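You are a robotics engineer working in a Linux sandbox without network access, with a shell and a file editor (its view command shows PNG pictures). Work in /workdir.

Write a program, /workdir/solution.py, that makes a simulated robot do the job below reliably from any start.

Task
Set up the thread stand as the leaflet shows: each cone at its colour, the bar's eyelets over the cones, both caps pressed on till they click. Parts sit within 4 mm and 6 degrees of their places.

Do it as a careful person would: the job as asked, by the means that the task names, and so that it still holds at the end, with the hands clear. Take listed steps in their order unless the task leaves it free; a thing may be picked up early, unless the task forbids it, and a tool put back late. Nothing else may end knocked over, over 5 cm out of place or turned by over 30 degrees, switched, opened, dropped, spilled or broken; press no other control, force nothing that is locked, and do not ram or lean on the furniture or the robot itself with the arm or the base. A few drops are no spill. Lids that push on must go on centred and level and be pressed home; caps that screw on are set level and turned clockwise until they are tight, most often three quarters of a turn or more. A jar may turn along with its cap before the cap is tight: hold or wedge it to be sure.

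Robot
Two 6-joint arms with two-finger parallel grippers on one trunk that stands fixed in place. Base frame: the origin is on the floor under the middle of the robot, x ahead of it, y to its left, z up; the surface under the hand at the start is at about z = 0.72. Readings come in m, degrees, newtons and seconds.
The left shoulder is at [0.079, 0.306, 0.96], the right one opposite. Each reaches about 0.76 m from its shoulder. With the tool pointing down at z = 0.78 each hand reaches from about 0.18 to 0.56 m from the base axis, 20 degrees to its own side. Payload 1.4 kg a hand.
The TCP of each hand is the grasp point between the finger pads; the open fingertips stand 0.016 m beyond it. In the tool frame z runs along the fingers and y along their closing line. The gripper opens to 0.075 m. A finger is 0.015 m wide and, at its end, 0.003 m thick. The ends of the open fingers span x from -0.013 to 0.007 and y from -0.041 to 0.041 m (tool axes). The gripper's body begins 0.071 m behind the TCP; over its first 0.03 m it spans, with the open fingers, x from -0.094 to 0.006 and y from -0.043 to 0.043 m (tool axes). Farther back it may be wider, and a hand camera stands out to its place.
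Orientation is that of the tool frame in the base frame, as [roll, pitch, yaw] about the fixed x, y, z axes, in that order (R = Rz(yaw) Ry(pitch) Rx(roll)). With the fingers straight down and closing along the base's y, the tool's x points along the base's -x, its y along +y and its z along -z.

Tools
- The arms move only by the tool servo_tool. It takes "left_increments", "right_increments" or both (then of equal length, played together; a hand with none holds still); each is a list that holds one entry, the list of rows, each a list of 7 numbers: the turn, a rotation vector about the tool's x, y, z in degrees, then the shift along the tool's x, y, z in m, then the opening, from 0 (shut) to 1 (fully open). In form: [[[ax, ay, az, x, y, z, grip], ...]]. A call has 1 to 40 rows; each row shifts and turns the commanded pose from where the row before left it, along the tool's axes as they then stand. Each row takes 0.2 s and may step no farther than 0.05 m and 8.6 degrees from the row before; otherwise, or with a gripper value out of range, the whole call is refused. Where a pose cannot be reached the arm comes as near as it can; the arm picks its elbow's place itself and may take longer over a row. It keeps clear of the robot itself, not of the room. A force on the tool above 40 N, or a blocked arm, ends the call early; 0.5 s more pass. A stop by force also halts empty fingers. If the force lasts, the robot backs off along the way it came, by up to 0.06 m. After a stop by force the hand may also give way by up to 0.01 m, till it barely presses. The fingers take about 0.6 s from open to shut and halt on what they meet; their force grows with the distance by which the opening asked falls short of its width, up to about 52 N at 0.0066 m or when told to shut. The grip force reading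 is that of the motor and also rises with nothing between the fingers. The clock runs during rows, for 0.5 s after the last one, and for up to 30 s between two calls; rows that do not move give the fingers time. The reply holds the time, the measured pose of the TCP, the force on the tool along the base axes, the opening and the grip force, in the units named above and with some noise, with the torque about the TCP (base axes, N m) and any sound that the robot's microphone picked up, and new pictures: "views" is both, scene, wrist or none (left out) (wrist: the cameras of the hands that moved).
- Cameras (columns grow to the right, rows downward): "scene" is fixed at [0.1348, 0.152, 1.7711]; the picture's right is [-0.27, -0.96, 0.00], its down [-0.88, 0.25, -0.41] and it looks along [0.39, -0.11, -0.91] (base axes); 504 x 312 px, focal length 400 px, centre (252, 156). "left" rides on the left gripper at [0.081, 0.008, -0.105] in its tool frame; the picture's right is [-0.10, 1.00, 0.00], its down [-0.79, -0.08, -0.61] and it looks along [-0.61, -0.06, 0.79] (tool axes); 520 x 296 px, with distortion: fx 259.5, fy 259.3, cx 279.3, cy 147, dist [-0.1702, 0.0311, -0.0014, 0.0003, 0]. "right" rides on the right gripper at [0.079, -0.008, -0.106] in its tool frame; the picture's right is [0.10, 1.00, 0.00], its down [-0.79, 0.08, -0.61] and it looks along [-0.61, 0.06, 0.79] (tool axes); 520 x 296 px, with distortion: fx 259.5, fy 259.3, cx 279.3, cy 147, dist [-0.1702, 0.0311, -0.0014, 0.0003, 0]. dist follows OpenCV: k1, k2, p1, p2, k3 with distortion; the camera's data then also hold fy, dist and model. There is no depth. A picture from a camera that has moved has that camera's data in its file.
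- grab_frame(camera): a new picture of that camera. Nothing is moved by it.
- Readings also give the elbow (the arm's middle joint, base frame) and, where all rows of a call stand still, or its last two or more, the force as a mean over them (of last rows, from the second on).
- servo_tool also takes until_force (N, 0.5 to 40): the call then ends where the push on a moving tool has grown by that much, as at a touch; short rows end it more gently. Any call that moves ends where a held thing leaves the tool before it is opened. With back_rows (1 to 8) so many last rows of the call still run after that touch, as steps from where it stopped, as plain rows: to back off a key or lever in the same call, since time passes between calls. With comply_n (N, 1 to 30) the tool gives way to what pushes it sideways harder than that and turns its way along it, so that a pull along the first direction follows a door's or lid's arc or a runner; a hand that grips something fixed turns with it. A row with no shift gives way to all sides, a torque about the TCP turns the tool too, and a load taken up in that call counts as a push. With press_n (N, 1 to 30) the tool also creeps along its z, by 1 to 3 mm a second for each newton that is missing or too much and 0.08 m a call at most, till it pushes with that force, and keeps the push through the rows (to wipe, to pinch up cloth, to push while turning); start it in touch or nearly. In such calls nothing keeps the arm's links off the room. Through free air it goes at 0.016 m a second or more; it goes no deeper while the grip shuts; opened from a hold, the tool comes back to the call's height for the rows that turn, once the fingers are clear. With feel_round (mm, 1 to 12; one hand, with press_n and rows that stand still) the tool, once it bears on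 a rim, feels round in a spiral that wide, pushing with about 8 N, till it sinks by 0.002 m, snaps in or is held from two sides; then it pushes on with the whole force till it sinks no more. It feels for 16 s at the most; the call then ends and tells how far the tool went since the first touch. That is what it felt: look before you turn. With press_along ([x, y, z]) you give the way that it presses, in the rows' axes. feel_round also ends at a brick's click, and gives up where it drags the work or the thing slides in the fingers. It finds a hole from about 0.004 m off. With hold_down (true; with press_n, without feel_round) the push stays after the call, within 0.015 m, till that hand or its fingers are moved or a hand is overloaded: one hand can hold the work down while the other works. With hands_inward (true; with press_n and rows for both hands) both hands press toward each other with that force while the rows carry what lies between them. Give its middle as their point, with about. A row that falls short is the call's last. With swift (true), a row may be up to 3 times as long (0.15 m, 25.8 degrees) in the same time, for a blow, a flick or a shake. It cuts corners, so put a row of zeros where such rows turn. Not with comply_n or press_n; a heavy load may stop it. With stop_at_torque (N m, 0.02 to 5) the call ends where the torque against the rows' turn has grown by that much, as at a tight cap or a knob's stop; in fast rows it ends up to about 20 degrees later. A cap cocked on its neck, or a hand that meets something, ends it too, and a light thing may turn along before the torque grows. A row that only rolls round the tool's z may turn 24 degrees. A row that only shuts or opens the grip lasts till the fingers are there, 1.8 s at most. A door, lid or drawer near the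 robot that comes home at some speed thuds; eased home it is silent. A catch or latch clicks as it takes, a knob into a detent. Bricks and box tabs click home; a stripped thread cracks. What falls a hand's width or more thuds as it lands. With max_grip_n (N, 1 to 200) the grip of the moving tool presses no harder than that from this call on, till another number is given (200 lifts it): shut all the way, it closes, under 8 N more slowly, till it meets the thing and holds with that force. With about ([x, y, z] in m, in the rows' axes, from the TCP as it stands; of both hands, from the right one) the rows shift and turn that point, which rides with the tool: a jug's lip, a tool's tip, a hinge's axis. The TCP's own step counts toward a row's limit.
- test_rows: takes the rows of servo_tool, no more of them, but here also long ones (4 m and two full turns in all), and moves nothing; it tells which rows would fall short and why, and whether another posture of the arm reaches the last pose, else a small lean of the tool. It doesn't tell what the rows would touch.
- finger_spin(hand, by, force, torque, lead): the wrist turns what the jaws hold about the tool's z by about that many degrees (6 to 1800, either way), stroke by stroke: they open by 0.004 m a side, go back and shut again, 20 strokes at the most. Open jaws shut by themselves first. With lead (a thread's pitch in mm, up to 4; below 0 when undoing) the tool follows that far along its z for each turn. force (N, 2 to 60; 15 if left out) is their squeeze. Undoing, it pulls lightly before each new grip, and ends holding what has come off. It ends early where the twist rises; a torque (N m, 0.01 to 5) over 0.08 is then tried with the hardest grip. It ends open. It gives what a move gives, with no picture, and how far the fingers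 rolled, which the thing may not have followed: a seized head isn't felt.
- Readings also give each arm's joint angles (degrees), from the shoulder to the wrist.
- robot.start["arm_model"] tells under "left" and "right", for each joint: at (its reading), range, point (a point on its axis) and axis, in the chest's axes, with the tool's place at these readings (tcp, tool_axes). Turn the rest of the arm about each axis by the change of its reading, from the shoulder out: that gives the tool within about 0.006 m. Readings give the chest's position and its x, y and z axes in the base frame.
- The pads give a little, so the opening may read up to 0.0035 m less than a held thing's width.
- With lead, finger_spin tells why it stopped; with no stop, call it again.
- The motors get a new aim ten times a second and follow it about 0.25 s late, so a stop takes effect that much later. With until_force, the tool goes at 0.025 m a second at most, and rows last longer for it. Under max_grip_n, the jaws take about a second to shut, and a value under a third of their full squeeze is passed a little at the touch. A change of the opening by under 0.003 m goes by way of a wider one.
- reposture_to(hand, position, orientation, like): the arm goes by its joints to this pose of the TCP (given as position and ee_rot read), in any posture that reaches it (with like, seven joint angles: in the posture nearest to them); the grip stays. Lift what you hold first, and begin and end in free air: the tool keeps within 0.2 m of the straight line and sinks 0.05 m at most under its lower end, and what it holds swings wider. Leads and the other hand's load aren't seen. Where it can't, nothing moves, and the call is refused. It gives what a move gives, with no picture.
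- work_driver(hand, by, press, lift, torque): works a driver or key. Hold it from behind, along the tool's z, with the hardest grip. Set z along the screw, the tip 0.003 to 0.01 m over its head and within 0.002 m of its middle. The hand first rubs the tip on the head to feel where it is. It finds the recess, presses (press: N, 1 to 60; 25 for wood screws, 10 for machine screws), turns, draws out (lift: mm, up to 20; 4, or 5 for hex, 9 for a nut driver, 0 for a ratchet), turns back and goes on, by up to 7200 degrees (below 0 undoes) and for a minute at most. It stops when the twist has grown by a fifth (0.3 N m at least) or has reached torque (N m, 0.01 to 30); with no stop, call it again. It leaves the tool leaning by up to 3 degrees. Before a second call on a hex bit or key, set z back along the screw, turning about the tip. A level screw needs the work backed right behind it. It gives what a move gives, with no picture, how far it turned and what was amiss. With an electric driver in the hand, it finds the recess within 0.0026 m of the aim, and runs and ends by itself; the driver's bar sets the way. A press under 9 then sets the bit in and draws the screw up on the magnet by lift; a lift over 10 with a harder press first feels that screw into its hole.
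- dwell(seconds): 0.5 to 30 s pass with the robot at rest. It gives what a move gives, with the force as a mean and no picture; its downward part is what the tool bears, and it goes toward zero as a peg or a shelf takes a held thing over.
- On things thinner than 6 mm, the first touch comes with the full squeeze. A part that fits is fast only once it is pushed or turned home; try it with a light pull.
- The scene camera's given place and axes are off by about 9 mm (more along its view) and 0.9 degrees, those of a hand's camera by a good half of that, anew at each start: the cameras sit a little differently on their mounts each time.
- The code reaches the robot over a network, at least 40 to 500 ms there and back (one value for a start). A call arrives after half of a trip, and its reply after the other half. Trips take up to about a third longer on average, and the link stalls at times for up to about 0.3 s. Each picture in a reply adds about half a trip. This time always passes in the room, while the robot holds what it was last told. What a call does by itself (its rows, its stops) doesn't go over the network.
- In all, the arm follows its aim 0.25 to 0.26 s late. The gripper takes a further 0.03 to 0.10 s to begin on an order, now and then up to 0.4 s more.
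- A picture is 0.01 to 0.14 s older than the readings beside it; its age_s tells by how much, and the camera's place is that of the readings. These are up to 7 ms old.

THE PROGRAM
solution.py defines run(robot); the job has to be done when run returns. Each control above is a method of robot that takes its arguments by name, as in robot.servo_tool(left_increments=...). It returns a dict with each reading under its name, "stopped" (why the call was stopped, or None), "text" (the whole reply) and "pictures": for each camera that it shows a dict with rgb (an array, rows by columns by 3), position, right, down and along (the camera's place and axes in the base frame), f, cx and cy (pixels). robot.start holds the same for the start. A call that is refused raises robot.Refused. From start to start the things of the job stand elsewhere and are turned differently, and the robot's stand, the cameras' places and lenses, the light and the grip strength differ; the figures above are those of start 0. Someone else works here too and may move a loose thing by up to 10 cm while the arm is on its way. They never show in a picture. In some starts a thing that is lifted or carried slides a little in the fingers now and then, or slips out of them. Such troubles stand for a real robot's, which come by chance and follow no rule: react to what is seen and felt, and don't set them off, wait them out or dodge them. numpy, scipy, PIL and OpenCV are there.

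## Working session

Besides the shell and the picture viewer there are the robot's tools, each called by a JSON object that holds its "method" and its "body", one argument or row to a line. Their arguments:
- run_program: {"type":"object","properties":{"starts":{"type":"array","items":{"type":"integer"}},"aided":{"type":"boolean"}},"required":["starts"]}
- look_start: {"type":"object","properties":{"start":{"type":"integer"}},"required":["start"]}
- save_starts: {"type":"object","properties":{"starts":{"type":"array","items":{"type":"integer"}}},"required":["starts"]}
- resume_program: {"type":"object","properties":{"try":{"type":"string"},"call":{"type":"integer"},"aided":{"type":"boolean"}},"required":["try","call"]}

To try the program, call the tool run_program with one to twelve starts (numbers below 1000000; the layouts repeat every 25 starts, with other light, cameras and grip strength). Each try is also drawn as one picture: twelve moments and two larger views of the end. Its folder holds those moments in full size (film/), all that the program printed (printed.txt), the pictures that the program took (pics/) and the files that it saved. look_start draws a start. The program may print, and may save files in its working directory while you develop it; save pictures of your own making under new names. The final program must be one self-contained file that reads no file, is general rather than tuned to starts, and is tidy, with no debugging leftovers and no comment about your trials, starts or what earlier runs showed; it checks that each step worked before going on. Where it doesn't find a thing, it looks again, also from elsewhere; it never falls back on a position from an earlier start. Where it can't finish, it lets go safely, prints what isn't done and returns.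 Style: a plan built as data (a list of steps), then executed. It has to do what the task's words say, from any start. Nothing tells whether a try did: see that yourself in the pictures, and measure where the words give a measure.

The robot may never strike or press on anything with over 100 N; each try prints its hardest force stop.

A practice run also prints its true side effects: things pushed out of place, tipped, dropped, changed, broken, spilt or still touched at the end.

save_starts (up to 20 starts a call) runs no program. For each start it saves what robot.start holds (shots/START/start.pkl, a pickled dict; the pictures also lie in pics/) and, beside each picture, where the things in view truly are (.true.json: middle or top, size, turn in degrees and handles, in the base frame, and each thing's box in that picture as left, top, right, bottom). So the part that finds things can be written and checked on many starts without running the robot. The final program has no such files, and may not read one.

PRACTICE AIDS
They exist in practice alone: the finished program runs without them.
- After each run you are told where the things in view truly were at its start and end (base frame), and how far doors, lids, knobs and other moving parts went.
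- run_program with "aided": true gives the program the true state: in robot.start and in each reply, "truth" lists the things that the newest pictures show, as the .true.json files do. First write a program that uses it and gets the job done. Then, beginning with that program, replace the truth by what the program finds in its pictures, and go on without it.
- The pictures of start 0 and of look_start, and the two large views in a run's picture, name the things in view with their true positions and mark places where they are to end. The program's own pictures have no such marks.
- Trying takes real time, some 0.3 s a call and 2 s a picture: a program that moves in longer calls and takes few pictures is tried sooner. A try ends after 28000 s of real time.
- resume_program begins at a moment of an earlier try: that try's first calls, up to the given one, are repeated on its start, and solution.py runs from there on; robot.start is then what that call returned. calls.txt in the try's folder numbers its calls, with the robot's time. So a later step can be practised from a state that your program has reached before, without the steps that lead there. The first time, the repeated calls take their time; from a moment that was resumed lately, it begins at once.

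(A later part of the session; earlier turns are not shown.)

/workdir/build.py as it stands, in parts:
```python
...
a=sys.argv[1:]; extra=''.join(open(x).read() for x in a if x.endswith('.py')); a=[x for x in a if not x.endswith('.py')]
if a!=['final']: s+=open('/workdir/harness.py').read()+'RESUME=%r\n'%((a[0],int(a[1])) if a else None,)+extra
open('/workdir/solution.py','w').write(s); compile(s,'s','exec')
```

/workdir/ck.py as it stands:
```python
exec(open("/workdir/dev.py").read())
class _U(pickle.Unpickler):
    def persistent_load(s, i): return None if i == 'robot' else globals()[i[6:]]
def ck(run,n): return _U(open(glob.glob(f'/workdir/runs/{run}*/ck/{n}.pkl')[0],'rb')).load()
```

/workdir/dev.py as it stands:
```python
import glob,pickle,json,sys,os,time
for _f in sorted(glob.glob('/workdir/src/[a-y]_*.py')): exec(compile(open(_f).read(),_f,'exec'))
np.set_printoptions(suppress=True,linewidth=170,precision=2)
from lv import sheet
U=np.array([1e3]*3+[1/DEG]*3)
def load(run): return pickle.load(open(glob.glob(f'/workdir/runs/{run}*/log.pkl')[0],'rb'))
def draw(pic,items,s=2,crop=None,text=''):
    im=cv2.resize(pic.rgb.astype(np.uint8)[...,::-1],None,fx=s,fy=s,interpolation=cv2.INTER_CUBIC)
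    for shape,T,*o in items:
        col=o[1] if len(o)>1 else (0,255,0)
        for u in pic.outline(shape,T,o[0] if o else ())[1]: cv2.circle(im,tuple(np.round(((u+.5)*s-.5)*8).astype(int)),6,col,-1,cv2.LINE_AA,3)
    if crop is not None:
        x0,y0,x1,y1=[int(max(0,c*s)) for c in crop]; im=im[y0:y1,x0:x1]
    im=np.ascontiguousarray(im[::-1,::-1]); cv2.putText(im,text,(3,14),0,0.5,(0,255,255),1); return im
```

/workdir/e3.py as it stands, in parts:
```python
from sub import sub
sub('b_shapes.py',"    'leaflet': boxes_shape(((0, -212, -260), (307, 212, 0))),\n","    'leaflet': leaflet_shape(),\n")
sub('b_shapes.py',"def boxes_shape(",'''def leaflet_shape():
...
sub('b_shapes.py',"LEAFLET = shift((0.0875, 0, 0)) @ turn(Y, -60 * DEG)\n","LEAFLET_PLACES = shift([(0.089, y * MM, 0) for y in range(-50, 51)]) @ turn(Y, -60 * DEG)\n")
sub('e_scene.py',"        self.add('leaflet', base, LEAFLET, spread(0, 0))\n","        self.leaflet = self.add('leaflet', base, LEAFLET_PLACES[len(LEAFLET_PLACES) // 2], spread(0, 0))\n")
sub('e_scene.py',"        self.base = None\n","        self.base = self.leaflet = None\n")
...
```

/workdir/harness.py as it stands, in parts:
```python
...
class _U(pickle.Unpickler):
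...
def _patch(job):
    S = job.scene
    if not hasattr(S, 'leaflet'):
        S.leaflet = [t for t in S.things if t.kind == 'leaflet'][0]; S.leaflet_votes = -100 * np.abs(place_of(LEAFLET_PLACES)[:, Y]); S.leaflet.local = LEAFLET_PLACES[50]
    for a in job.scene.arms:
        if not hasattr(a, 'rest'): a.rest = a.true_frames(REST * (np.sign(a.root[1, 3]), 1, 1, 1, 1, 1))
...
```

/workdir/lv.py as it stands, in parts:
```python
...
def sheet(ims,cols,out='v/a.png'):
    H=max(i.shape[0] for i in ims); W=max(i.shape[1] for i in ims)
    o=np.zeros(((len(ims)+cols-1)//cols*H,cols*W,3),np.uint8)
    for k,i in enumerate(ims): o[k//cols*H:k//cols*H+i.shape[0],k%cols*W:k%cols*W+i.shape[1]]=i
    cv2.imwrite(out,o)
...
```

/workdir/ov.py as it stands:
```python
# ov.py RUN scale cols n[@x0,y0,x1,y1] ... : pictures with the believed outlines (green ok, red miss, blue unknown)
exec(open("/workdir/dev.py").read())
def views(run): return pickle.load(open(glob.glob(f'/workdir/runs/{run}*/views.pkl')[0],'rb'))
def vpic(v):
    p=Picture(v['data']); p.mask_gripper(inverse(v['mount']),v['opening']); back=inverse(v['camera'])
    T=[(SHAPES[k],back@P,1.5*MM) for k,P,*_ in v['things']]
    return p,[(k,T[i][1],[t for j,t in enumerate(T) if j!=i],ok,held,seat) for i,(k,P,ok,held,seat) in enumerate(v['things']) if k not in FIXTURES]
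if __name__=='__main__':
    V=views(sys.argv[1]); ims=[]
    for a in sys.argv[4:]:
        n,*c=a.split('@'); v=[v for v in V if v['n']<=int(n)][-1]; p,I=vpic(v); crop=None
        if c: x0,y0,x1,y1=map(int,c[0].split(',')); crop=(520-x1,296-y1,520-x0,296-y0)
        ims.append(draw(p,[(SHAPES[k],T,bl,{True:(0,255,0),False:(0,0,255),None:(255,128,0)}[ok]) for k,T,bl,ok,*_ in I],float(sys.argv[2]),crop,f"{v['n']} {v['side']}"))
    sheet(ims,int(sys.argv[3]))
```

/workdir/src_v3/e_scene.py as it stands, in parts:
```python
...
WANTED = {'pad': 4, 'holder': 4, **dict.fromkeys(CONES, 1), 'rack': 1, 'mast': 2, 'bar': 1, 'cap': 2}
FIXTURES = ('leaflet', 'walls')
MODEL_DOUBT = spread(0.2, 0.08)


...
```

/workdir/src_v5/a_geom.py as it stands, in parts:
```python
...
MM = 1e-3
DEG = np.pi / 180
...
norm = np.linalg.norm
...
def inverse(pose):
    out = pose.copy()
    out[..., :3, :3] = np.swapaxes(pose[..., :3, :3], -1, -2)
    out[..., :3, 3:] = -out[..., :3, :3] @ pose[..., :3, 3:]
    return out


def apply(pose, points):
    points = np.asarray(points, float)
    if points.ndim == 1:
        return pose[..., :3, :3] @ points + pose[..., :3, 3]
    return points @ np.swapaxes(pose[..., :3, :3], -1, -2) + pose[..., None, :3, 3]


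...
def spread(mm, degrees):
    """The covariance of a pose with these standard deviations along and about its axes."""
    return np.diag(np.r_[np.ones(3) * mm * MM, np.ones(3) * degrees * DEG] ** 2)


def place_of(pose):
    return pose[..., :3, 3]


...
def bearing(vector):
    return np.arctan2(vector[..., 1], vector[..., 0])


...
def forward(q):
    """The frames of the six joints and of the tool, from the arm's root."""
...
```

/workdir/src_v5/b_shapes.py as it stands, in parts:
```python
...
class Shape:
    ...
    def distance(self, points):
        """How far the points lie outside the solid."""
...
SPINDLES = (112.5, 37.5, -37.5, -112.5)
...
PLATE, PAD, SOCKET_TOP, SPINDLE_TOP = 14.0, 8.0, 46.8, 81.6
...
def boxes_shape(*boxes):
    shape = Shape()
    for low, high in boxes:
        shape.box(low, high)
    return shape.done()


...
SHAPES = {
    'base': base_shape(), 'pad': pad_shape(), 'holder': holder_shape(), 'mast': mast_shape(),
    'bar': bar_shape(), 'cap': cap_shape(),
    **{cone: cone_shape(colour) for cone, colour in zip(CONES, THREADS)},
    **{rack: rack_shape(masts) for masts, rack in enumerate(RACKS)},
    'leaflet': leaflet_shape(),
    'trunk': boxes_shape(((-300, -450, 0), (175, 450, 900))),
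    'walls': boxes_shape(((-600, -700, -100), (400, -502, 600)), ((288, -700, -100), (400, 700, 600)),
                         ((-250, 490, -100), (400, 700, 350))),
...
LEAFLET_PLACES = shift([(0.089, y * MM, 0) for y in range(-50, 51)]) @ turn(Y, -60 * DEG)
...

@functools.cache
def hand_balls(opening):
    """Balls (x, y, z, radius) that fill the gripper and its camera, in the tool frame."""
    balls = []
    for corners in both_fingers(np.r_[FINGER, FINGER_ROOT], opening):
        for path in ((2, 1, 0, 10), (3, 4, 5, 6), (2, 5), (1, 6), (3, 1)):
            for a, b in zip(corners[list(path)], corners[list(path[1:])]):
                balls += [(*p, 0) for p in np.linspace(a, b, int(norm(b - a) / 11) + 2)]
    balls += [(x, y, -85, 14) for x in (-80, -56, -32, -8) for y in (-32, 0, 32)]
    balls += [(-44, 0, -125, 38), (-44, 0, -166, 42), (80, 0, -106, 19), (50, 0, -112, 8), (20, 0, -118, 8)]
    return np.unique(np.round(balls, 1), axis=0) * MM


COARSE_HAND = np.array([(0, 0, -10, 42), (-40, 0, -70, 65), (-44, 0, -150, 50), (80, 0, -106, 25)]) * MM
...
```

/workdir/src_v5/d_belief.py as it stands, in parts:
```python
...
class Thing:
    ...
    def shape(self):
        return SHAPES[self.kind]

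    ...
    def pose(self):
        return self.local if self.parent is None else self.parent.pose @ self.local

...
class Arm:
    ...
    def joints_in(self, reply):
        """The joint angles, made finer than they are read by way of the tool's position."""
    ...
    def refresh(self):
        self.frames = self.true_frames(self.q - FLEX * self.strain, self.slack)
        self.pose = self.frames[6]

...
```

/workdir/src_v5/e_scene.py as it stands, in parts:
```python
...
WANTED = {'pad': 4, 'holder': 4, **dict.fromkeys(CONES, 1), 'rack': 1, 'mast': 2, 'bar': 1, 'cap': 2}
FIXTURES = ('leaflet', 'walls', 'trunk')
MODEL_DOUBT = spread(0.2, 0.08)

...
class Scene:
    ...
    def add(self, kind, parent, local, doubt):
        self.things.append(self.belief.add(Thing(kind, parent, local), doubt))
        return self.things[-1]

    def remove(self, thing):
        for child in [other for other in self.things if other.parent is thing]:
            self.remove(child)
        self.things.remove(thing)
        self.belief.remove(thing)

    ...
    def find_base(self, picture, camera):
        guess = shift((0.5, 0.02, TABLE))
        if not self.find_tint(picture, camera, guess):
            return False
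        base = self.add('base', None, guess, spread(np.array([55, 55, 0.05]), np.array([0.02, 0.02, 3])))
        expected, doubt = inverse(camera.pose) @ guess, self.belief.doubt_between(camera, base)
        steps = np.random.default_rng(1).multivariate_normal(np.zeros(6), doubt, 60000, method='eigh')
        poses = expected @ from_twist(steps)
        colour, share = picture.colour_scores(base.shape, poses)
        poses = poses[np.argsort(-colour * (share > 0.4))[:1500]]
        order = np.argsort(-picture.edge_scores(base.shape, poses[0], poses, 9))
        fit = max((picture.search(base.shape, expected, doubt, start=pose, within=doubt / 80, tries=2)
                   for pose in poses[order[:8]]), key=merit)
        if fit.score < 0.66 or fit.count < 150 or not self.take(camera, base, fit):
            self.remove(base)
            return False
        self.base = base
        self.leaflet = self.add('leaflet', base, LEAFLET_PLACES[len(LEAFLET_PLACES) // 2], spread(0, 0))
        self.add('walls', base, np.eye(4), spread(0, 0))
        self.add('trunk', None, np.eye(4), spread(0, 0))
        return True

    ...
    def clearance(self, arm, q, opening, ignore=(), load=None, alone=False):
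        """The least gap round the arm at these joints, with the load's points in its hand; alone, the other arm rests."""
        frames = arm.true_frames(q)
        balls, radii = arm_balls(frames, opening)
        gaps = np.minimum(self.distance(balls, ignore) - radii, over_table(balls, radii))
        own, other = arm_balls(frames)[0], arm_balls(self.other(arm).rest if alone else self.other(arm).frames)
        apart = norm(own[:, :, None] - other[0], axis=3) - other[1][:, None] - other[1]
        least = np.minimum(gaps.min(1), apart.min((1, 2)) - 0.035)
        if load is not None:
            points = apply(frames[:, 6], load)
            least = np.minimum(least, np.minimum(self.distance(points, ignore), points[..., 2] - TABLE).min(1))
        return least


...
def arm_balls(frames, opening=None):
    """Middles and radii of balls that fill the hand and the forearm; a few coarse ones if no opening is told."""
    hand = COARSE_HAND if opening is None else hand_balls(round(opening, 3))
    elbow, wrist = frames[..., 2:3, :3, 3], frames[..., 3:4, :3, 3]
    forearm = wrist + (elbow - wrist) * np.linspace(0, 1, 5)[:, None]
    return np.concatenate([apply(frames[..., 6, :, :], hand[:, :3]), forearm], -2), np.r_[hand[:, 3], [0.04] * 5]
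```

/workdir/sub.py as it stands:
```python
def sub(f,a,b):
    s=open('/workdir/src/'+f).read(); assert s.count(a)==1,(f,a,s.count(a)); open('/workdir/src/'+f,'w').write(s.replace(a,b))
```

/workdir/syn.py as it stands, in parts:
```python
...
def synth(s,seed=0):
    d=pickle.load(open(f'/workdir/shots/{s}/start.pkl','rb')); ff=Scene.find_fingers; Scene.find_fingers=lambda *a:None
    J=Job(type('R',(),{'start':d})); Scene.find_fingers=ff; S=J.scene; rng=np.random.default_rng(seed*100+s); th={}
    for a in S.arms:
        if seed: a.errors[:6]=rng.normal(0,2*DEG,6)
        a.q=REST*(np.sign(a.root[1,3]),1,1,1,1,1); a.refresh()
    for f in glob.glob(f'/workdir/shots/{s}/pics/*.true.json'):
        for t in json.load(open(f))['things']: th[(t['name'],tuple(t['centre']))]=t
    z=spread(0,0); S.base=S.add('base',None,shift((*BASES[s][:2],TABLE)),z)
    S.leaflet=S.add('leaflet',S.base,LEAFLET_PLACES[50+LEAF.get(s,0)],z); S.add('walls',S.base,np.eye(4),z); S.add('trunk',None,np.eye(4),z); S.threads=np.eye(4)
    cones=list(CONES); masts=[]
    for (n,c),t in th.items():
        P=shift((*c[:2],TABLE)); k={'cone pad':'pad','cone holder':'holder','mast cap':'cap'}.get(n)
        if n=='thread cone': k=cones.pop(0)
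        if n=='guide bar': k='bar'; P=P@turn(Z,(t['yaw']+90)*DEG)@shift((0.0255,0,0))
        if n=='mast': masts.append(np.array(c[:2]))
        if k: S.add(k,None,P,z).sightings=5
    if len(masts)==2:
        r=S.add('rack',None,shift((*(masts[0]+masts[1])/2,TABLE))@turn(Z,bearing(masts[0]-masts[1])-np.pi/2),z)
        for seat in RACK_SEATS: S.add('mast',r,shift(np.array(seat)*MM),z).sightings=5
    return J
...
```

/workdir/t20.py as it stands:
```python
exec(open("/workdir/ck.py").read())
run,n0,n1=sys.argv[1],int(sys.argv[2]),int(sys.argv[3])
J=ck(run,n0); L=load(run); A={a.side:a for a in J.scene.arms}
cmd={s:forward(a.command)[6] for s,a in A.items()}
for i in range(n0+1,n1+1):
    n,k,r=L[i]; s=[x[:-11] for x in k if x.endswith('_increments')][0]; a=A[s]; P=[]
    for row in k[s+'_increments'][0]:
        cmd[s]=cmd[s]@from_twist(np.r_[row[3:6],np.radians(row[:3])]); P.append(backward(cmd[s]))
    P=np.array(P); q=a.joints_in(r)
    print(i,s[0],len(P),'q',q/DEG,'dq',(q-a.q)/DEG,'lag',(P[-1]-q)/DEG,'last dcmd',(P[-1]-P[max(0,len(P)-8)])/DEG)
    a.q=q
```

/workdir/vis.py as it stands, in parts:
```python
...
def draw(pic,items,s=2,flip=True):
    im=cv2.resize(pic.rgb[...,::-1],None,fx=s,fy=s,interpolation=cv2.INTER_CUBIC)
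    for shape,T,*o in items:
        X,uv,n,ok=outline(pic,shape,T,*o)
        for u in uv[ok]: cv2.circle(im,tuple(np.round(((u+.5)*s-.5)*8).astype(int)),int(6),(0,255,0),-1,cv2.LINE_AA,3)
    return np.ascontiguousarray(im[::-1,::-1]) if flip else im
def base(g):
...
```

View /workdir/v/a.png

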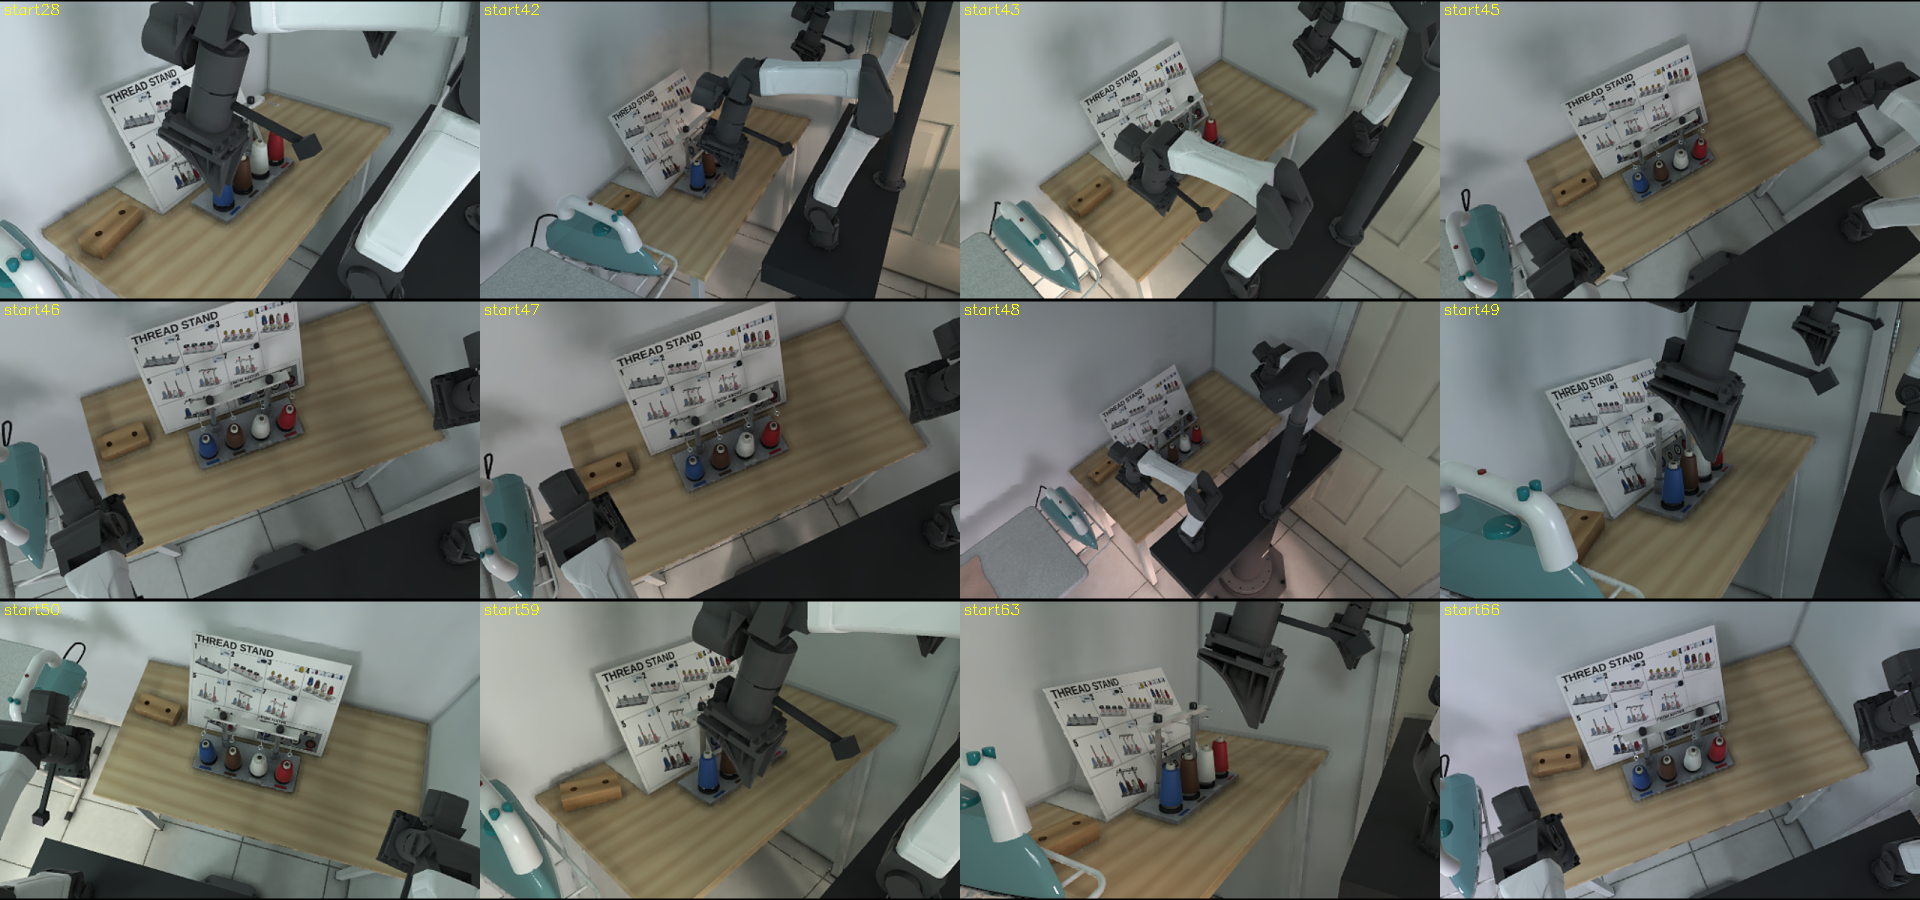

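```bash
cd /workdir && awk '$1>=26 && $1<=47' runs/024_start59/out.txt | cut -c1-150; python t20.py 024_start59 26 45 | tail -7 | cut -c1-220; echo; awk '$1>=179 && $1<=200' runs/024_start63/out.txt | cut -c1-150; echo;  awk '$1>=24 && $1<=32' runs/024_start48/out.txt | cut -c1-170; python - <<'E'
import pickle
L=pickle.load(open('/workdir/runs/024_start48/log.pkl','rb'))
for i in (27,28): print([l for l in L[i][2]['text'].split('\n') if not l.startswith(('chest','time'))  and not 'force' in l and 'torque' not in l])
E
```

```text
26 seated True [ 0.08 -0.1   0.05 -0.01 -0.01  0.  ]
26 CHECKPOINT t=93 real=232
26 == ('pad', 1) direct right (0, 0, 7.8) cost 0.46 tilt 45 [ 0.45 -0.26  0.72] lean 0
29 grasp off [1.3  2.75 0.89] strain 0.0
30 grasp off [ 0.41 -4.81  0.56] strain 0.0
31 grasp off [-0.1   2.06  0.64] strain 0.0
32 opening 48.699999999999996
34 held True [ 1.59  0.06  1.78  0.06  0.38 -0.02]
35 aim [ 0.8  -2.9  -3.35] 0.6 deg
36 aim [-4.01  1.69 -4.28] 0.8 deg
37 aim [-0.61 -0.5   1.4 ] 0.3 deg
38 held True [-0.08  0.    0.25 -0.01  0.1  -0.01]
38 engage [ 0.65  0.27 -4.52]
39 held True [-0.07 -0.02  0.12  0.06  0.03  0.  ]
39 engage [ 0.47  0.35 -4.5 ]
40 held True [ 0.    0.03  0.05  0.07 -0.07 -0.02]
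40 engage [ -0.77  -1.09 -24.87]
41 lower [ 0.22 -0.74  9.98]
42 lower [-0.63  0.75  9.99]
43 press 8 [551.71  99.58 741.83] [3.0, 2.7, 8.4]
44 STOPPED stopped in row 6 (right hand): the arm was blocked (hand on something outside); the commanded pose is now the measured one
44 mishap in fit: stopped in row 6 (right hand): the arm was blocked (hand on something outside); the commanded pose is now the measured one
39 r 6 q [ 36.89  62.73  42.37  28.4  -13.89 -13.33] dq [-0.11  0.1   0.09 -0.17 -0.29 -0.12] lag [-0.16  1.89  0.79 -2.13  0.9  -0.36] last dcmd [-0.14  0.67  0.5  -1.12  0.88 -0.75]
40 r 8 q [ 37.42  64.28  43.6   26.06 -13.12 -13.71] dq [ 0.53  1.55  1.23 -2.34  0.77 -0.38] lag [ 0.15  0.82 -0.06 -0.38  0.54 -0.24] last dcmd [ 0.68  1.09  0.35 -1.63  0.52 -0.23]
41 r 11 q [ 37.29  67.8   45.14  20.26 -13.37 -13.37] dq [-0.13  3.52  1.54 -5.8  -0.25  0.34] lag [-0.12  2.16  0.36 -1.71 -0.73  0.43] last dcmd [-0.26  3.33  0.53 -4.32 -0.18  0.18]
42 r 5 q [ 37.49  67.88  45.05  20.2  -13.36 -13.32] dq [ 0.2   0.08 -0.1  -0.06  0.    0.06] lag [ 0.22  2.44 -0.86 -2.01 -0.84  0.4 ] last dcmd [ 0.33  1.16 -0.3  -0.89 -0.1   0.03]
43 r 6 q [ 37.66  68.12  45.23  20.4  -12.86 -14.68] dq [ 0.17  0.24  0.19  0.2   0.5  -1.37] lag [-0.17  4.16  2.61  7.33  0.65  1.4 ] last dcmd [-0.18  1.57  2.93  7.64  1.6  -0.29]
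44 r 6 q [ 37.98  67.98  45.63  19.68 -11.87 -17.88] dq [ 0.32 -0.14  0.39 -0.72  1.   -3.19] lag [-0.32  6.32  3.48 11.6   0.51  3.32] last dcmd [ 0.14  1.62  1.01  2.84  0.69 -1.02]
45 r 17 q [ 37.48  61.59  41.06  32.49 -12.59 -18.  ] dq [-0.5  -6.39 -4.57 12.81 -0.73 -0.12] lag [-0.87 11.31 -9.92 17.44  0.59  2.51] last dcmd [-0.12  0.52 -6.6   6.12 -0.11 -0.1 ]

179 seated True [-0.04 -0.13  0.04  0.   -0.09  0.  ]
179 CHECKPOINT t=623 real=1304
179 == ('mast', 1) direct left (0, 0, 148) cost 0.05 tilt 50 [0.65 0.42 0.72] lean 0
181 grasp off [1.52 1.29 0.92] strain 0.0
182 opening 12.8
184 held True [-0.33 -0.52 -0.09 -0.21  0.05  0.  ]
185 aim [ 2.07 -2.39  6.11] 0.4 deg
186 aim [ 3.13  1.91 -3.07] 0.5 deg
187 aim [-2.11  1.34 -4.56] 0.3 deg
188 aim [-3.08 -1.75 -1.45] 0.5 deg
189 aim [-0.04  1.01 -1.43] 0.4 deg
190 held True [-0.15  0.25 -0.05  0.09 -0.    0.  ]
190 engage [ 9.05 -3.5   0.79]
191 aim [-0.65 -0.14 -1.01] 0.5 deg
192 held True [ 0.01  0.11 -0.03  0.04 -0.04  0.  ]
192 engage [ 8.55 -3.61  1.05]
193 watch [ 0.55 -0.14  0.83] 0.2663048530349305 [ 8.55 -3.61  1.05]
193 watched [ 9.25 -3.96  1.24]
195 aim [-0.89 -0.84 -3.58] 0.6 deg
197 aim [2.65 1.66 0.62] 0.4 deg
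199 aim [-1.71 -0.25 -2.52] 0.7 deg

24 lower [-1.59  0.03  0.88]
26 seated True [-0.25  0.5  -0.5   0.06  0.01 -0.  ]
26 CHECKPOINT t=92 real=224
26 == ('pad', 1) direct right (0, 0, 7.8) cost 0.30 tilt 20 [ 0.32 -0.4   0.72] lean 0
28 MISHAP a place is out of reach
28 CHECKPOINT t=102 real=241
28 == ('pad', 1) direct right (0, 0, 7.8) cost 0.31 tilt 25 [ 0.64 -0.42  0.72] lean 0
32 grasp off [ 1.72 -0.67  1.  ] strain 0.0
['left_position: [0.305, 0.2966, 1.0187]', 'left_ee_rot: [-179.4, -1.4, 177.0]', 'left_opening: 0.0749', 'left_joint angles: [0.9, 5.5, 0.0, 90.3, 85.7, 89.5, -2.2]', 'left_elbow: [0.1043, 0.2993, 1.225]', 'right_position: [0.2934, -0.3932, 0.7865]', 'right_ee_rot: [-177.4, 18.6, 161.0]', 'right_opening: 0.0707', 'right_joint angles: [-20.1, 7.5, 0.0, 146.4, 7.5, 92.2, -1.0]', 'right_elbow: [0.1104, -0.3187, 1.222]', "right joints allow a turn about the tool's z of: [130.0, -120.0]"]
['left_position: [0.305, 0.2966, 1.0188]', 'left_ee_rot: [-179.4, -1.4, 177.0]', 'left_opening: 0.0749', 'left_joint angles: [0.9, 5.5, 0.0, 90.3, 85.7, 89.5, -2.2]', 'left_elbow: [0.1043, 0.2993, 1.225]', 'right_position: [0.2924, -0.3926, 0.7757]', 'right_ee_rot: [-177.8, 18.1, 161.1]', 'right_opening: 0.0707', 'right_joint angles: [-20.3, 10.1, 0.0, 146.9, 4.8, 91.8, -1.3]', 'right_elbow: [0.1224, -0.3236, 1.2181]', "right hand out of reach, approached as far as the arm can: row 4 (row 4: the arm would meet the robot's body; short by 0.006 m and 0.0 degrees)", "right joints allow a turn about the tool's z of: [130.0, 0.0]"]
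```

```bash
cd /workdir && cat > t34.py <<'E'
exec(open("/workdir/ck.py").read())
run,n0,n=sys.argv[1],int(sys.argv[2]),int(sys.argv[3])
J=ck(run,n0); S=J.scene; L=load(run); k=L[n][1]; arm=[a for a in S.arms if a.side+'_increments' in k][0]
arm.q=arm.joints_in(L[n][2]); arm.refresh(); print(place_of(arm.pose),bearing(arm.pose[:3,2])/DEG,np.arccos(-arm.pose[2,2])/DEG)
b,r=arm_balls(arm.frames,L[n][2][arm.side+'_opening']); hb=hand_balls(round(L[n][2][arm.side+'_opening'],3))
for t in S.things:
    d=t.shape.distance(apply(inverse(t.pose),b))-r; i=d.argmin()
    if d[i]<0.025: print(t.kind,'%.1f'%(d[i]/MM),hb[i]/MM if i<len(hb) else 'forearm',apply(inverse(S.base.pose),b[i])/MM)
E
python t34.py 024_start59 26 42; awk '$1>=45 && $1<=70' runs/024_start59/out.txt | grep -v held| cut -c1-100; python ov.py 024_start59 1.2 3 34 38 40 47 60 66
```

```text
[0.55 0.1  0.76] 55.002559584215014 46.088723035761774
base 10.0 [ 6.8 27.2 15.9  0. ] [-21.85  54.88  23.43]
bar 24.7 [  80.    0. -106.   19.] [-78.23 -74.58  55.36]
49 aim [-1.73  0.49  1.36] 0.3 deg
50 aim [-1.66 -0.59 -2.4 ] 0.2 deg
51 engage [ 1.02  0.01 -2.48]
52 engage [ 0.67  0.47 -2.87]
53 engage [-0.02  0.06 -3.67]
54 aim [ 1.12 -1.64 -5.35] 0.6 deg
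55 aim [-1.77  1.55  0.03] 0.6 deg
56 aim [-0.   -0.35 -0.62] 0.4 deg
57 engage [ 0.76 -1.32 -2.65]
58 engage [ 0.43 -0.2  -3.19]
59 engage [ 0.1   0.12 -3.65]
60 watch [0.37 0.16 0.88] 0.32671724025632737 [ 0.1   0.12 -3.65]
60 watched [ 0.18  0.28 -3.85]
62 aim [ 1.03 -2.95 -5.21] 1.0 deg
64 aim [0.33 2.88 5.09] 0.3 deg
66 aim [-2.27 -1.53 -2.37] 1.0 deg
68 aim [1.39 1.95 5.98] 0.1 deg
70 aim [-0.35  0.07 -0.88] 0.4 deg
```

View /workdir/v/a.png

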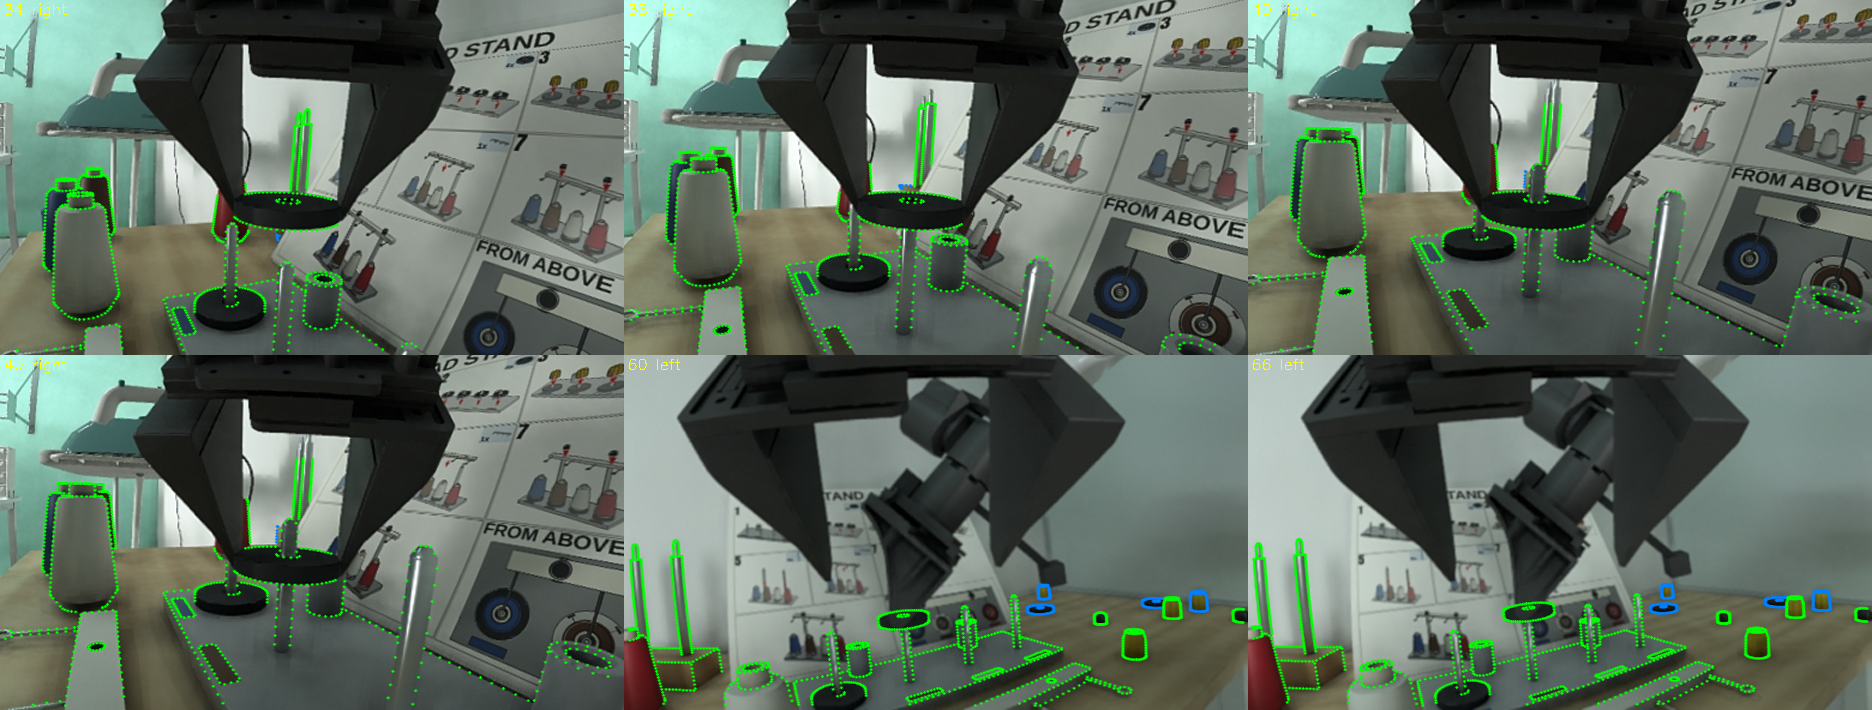

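```bash
cd /workdir && python - <<'E'
from sub import sub
sub('b_shapes.py',"""        for path in ((2, 1, 0, 10), (3, 4, 5, 6), (2, 5), (1, 6), (3, 1)):
            for a, b in zip(corners[list(path)], corners[list(path[1:])]):
                balls += [(*p, 0) for p in np.linspace(a, b, int(norm(b - a) / 11) + 2)]
""","""        for path in ((2, 1, 0, 10), (3, 4, 5, 6, 7, 8), (2, 5), (1, 6), (3, 1)):
            balls += beads(corners[list(path)], 0)
    balls += beads(np.array([(-90, 39, -75), (2, 39, -75), (2, -39, -75), (-90, -39, -75)]), 4)
""")
sub('b_shapes.py',"""@functools.cache
def hand_balls(""","""def beads(path, radius):
    return [(*p, radius) for a, b in zip(path, path[1:]) for p in np.linspace(a, b, int(norm(b - a) / (11 + radius)) + 2)]


@functools.cache
def hand_balls(""")
sub('b_shapes.py',"""    'trunk': boxes_shape(((-300, -450, 0), (175, 450, 900))),
""","")
sub('e_scene.py',"FIXTURES = ('leaflet', 'walls', 'trunk')\n","FIXTURES = ('leaflet', 'walls')\nTRUNK_FRONT = 0.168\n")
sub('e_scene.py',"        self.add('trunk', None, np.eye(4), spread(0, 0))\n","")
sub('e_scene.py',"""        least = np.minimum(gaps.min(1), apart.min((1, 2)) - 0.035)
""","""        as_read = apply(arm.root @ forward(q)[:, 6], COARSE_HAND[:, :3])
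        trunk = np.maximum(as_read[..., X] - TRUNK_FRONT, as_read[..., Z] - 0.9) - COARSE_HAND[:, 3]
        least = np.min([gaps.min(1), apart.min((1, 2)) - 0.035, trunk.min(1)], 0)
""")
s=open('syn.py').read().replace("; S.add('trunk',None,np.eye(4),z)",""); open('syn.py','w').write(s)
s=open('harness.py').read().replace("    S = job.scene\n","    S = job.scene\n    for t in [t for t in S.things if t.kind == 'trunk']: S.remove(t)\n"); open('harness.py','w').write(s)
s=open('ck.py').read().replace("def ck(run,n): return _U(open(glob.glob(f'/workdir/runs/{run}*/ck/{n}.pkl')[0],'rb')).load()","""def ck(run,n):
    J=_U(open(glob.glob(f'/workdir/runs/{run}*/ck/{n}.pkl')[0],'rb')).load(); S=J.scene
    for t in [t for t in S.things if t.kind=='trunk']: S.remove(t)
    if not hasattr(S,'leaflet'): S.leaflet=[t for t in S.things if t.kind=='leaflet'][0]; S.leaflet_votes=-100*np.abs(place_of(LEAFLET_PLACES)[:,Y]); S.leaflet.local=LEAFLET_PLACES[50]
    return J"""); open('ck.py','w').write(s)
s=open('ov.py').read().replace("for k,P,*_ in v['things']]","for k,P,*_ in v['things'] if k!='trunk']").replace("in enumerate(v['things'])","in enumerate([t for t in v['things'] if t[0]!='trunk'])"); open('ov.py','w').write(s)
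E
python t34.py 024_start59 26 42; python - <<'E'
import glob,re
for d in sorted(glob.glob('/workdir/runs/01[4-9]*')+glob.glob('/workdir/runs/024*')):
    if '018' in d: continue
    cur=None; first=False
    try: L=open(d+'/out.txt').read().split('\n')
    except: continue
    for l in L:
        w=l.split()
        if len(w)>2 and w[1]=='==': cur=w[2]+w[3]; first=True
        if len(w)>2 and w[1]=='held':
            v=[float(x) for x in l.split('[')[1].split(']')[0].split()]
            if max(map(abs,v))>2.6: print(d[-11:],cur,'first' if first else 'later',l)
            first=False
        if 'left the tool' in l or 'slipped' in l: print(d[-11:],cur,l[:100])
E
```

```text
[0.55 0.1  0.76] 55.002559584215014 46.088723035761774
base 5.1 [  2. -39. -75.   4.] [ -2.82 -33.74  90.17]
bar 24.7 [  80.    0. -106.   19.] [-78.23 -74.58  55.36]
014_start26 ('pad',0) first 15 held True [-4.22 -0.    1.16 -1.02 -0.56  0.07]
014_start26 ('pad',0) later 17 held True [-4.36  0.02  1.31 -1.01  0.06  0.04]
014_start26 ('holder',0) first 62 held True [-3.45 -0.03  0.85 -1.08 -0.11  0.43]
014_start26 ('holder',0) later 64 held True [-3.42 -0.02  0.84 -0.92 -0.3   0.35]
014_start26 ('holder',2) first 85 held True [-3.83  0.11  0.69 -0.21 -0.77  0.18]
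014_start26 ('holder',2) later 87 held True [-3.8   0.12  0.59 -0.22 -0.16  0.19]
014_start26 ('holder',3) first 98 held True [-5.03 -0.09  1.94  0.38 -0.27 -0.26]
014_start26 ('holder',3) later 100 held True [-5.16 -0.1   2.11  0.36  0.21 -0.25]
014_start26 ('bar',0) first 178 held True [-2.61 -0.07  0.18 -0.27 -0.08  0.04]
014_start29 ('pad',1) first 28 held True [-5.34 -0.46  0.99 -0.78 -0.36 -0.36]
014_start29 ('pad',1) later 30 held True [-5.54 -0.52  1.29 -0.83 -0.11 -0.35]
014_start29 ('pad',2) first 38 held True [-2.85 -0.31  0.35 -1.19 -0.    0.24]
014_start29 ('pad',2) later 42 held True [-2.79 -0.35  0.34 -1.28 -0.15  0.27]
014_start29 ('pad',2) later 43 held True [-2.78 -0.34  0.33 -1.27 -0.19  0.27]
014_start29 ('holder',2) first 85 held True [-3.01 -0.    0.2  -0.14 -0.51 -0.07]
014_start29 ('holder',2) later 90 held True [-3.06  0.01  0.16 -0.03  0.28 -0.13]
014_start29 ('holder',2) later 91 held True [-2.94  0.02  0.08  0.06 -0.09 -0.18]
014_start29 ('cone',3) first 112 held True [-8.12  0.03 -3.69  0.   -0.41 -0.33]
014_start29 ('cone',3) later 114 held True [-8.14 -0.   -3.68 -0.03 -0.04 -0.32]
014_start29 ('cone',1) first 133 held True [-3.69  0.31  0.95  0.4   0.27 -0.45]
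014_start29 ('cone',1) later 135 held True [-3.53  0.35  0.79  0.42 -0.02 -0.47]
014_start29 ('cone',0) first 143 held True [-3.94  0.63  0.45  1.35 -0.76 -0.86]
014_start29 ('cone',0) later 145 held True [-3.94  0.66  0.37  1.4   0.1  -0.9 ]
014_start29 ('mast',1) first 163 held True [-4.09 -0.05  1.69  0.32 -0.47 -0.18]
014_start29 ('mast',1) later 165 held True [-4.29 -0.06  1.88  0.27  0.15 -0.12]
014_start29 ('bar',0) 174 STOPPED stopped in row 10 (right hand): the held thing left the tool; the commanded pose is now 
014_start29 ('bar',0) <run_path>.Mishap: stopped in row 10 (right hand): the held thing left the tool; the commanded pose 
016_start38 ('pad',3) first 78 held True [ 2.33  0.22  1.9  -3.89 -2.37  0.11]
017_start32 ('pad',0) first 20 held True [ 1.4   0.17  3.41  2.46  0.23 -0.06]
017_start32 ('pad',2) first 48 held True [ 1.08 -0.24  0.52 -2.87 -0.36  0.01]
019_start34 ('pad',3) first 59 held True [ 0.7   0.33  0.7   2.62 -0.97 -0.01]
019_start34 ('holder',1) later 86 held True [-1.56 -0.15  0.52 -0.59  4.63 -0.  ]
019_start36 ('pad',0) first 20 held True [ 4.9  -0.04  2.09 -2.12 -0.06 -0.06]
024_start28 ('pad',3) first 65 held True [ 1.12 -0.58  1.09 -3.54 -0.46 -0.01]
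024_start43 ('holder',2) first 88 held True [ 0.84  0.83  0.78  3.37  0.59 -0.01]
024_start46 ('holder',1) first 76 held True [-0.62  1.48  0.14  4.44  0.42  0.01]
024_start47 ('pad',2) first 44 held True [ 1.52  0.33  1.36  2.68  0.38 -0.01]
024_start59 ('pad',0) first 20 held True [0.28 0.46 2.35 4.76 1.18 0.01]
024_start59 ('pad',3) first 99 held True [ 0.8   0.38  0.94  3.47 -1.03 -0.03]
024_start66 ('pad',0) first 24 held True [ 1.    0.46  0.67  3.39  0.02 -0.04]
```

```bash
cd /workdir && cat >> t34.py <<'E'
print('tips in tool frame',apply(inverse(arm.pose)@S.base.pose,np.array([(0,y,SPINDLE_TOP) for y in SPINDLES])*MM)/MM)
E
python t34.py 024_start59 26 42; python t34.py 024_start59 26 44; python ov.py 024_start59 4 2 60@180,10,400,170 40@60,0,400,140
```

```text
[0.55 0.1  0.76] 55.002559584215014 46.088723035761774
base 5.1 [  2. -39. -75.   4.] [ -2.82 -33.74  90.17]
bar 24.7 [  80.    0. -106.   19.] [-78.23 -74.58  55.36]
tips in tool frame [[ -76.65   41.73   18.62]
 [ -33.71   -0.85  -25.75]
 [   9.22  -43.43  -70.12]
 [  52.15  -86.01 -114.49]]
[0.55 0.09 0.76] 53.49470146813257 45.63439078135245
base 4.1 [ 6.8 27.2 15.9  0. ] [-20.64  51.29  17.51]
bar 22.4 [  80.    0. -106.   19.] [-72.94 -79.    52.85]
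tips in tool frame [[ -83.66   37.07   15.08]
 [ -36.83   -2.49  -28.13]
 [  10.    -42.05  -71.34]
 [  56.83  -81.61 -114.55]]
```

View /workdir/v/a.png

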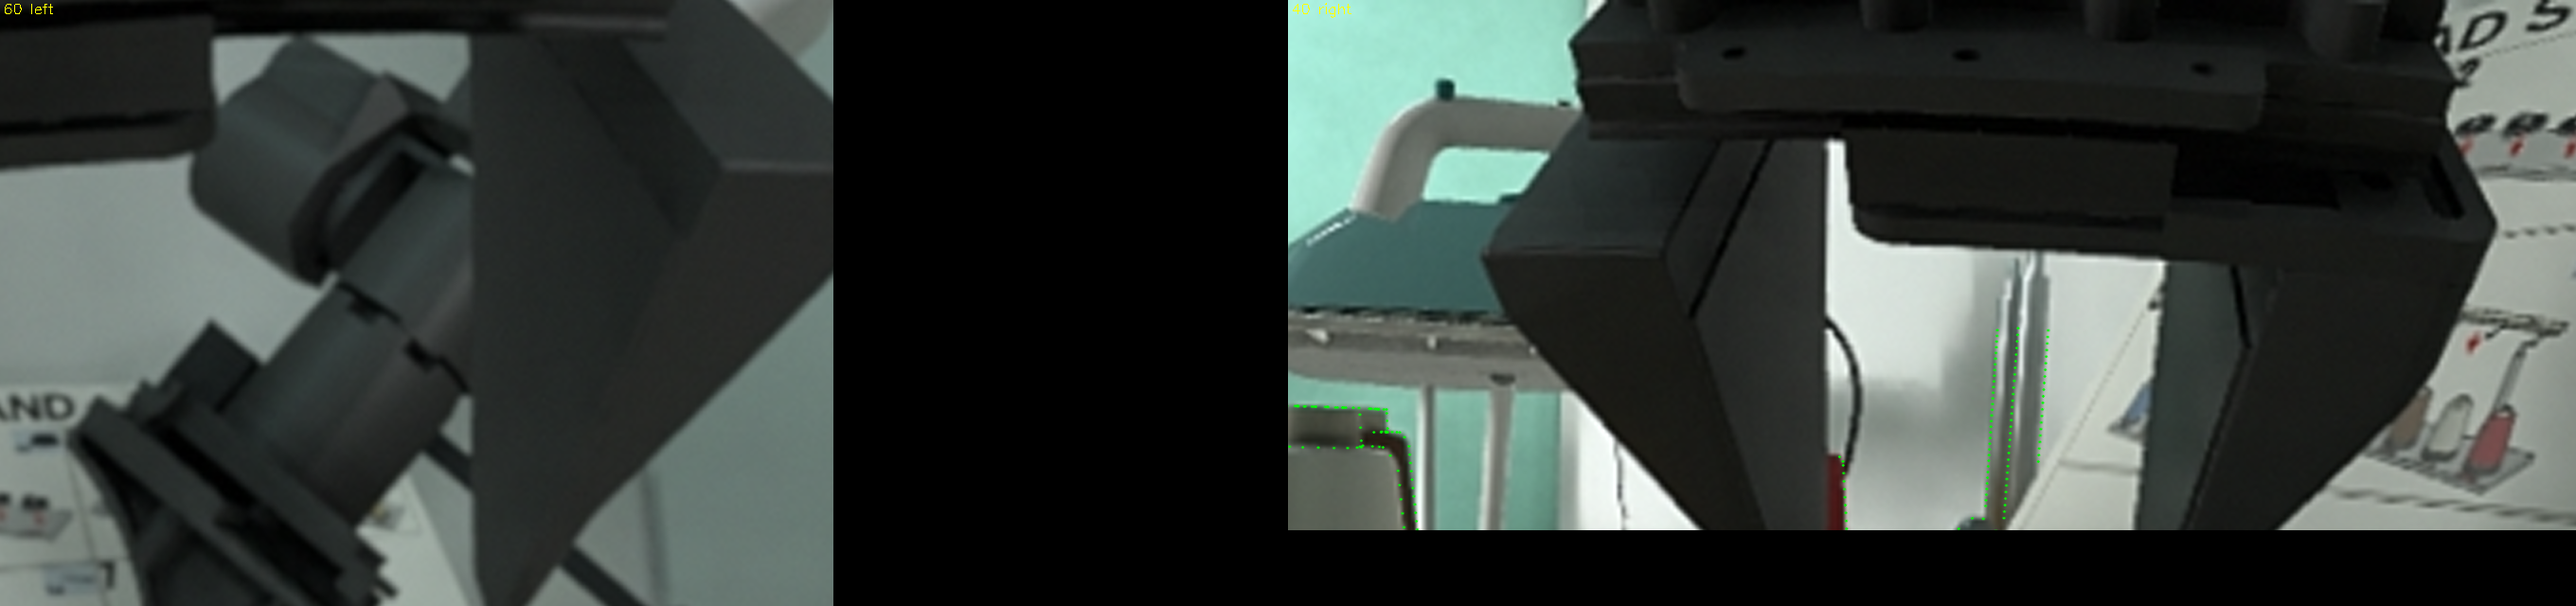

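```bash
cd /workdir && python - <<'E'
from sub import sub
sub('b_shapes.py',"beads(np.array([(-90, 39, -75), (2, 39, -75), (2, -39, -75), (-90, -39, -75)]), 4)","beads(np.array([(-93, 42, -72), (5, 42, -72), (5, -42, -72), (-93, -42, -72)]), 1)")
sub('b_shapes.py',"/ (11 + radius)) + 2)","/ 11) + 2)")
E
python - <<'E'
exec(open("/workdir/ov.py").read().split("if __name__")[0])
ims=[]
for run,n in (('018_start4',143),('018_start4',144),('018_start1',210),('018_start1',211)):
    v=[v for v in views(run) if v['n']<=n][-1]; p,I=vpic(v)
    ims.append(draw(p,[(SHAPES[k],T,bl,{True:(0,255,0),False:(0,0,255),None:(255,128,0)}[ok]) for k,T,bl,ok,*_ in I if k=='holder'],1.6,None,f"{run} {v['n']}"))
sheet(ims,2)
E
```

```text
(no output)
```

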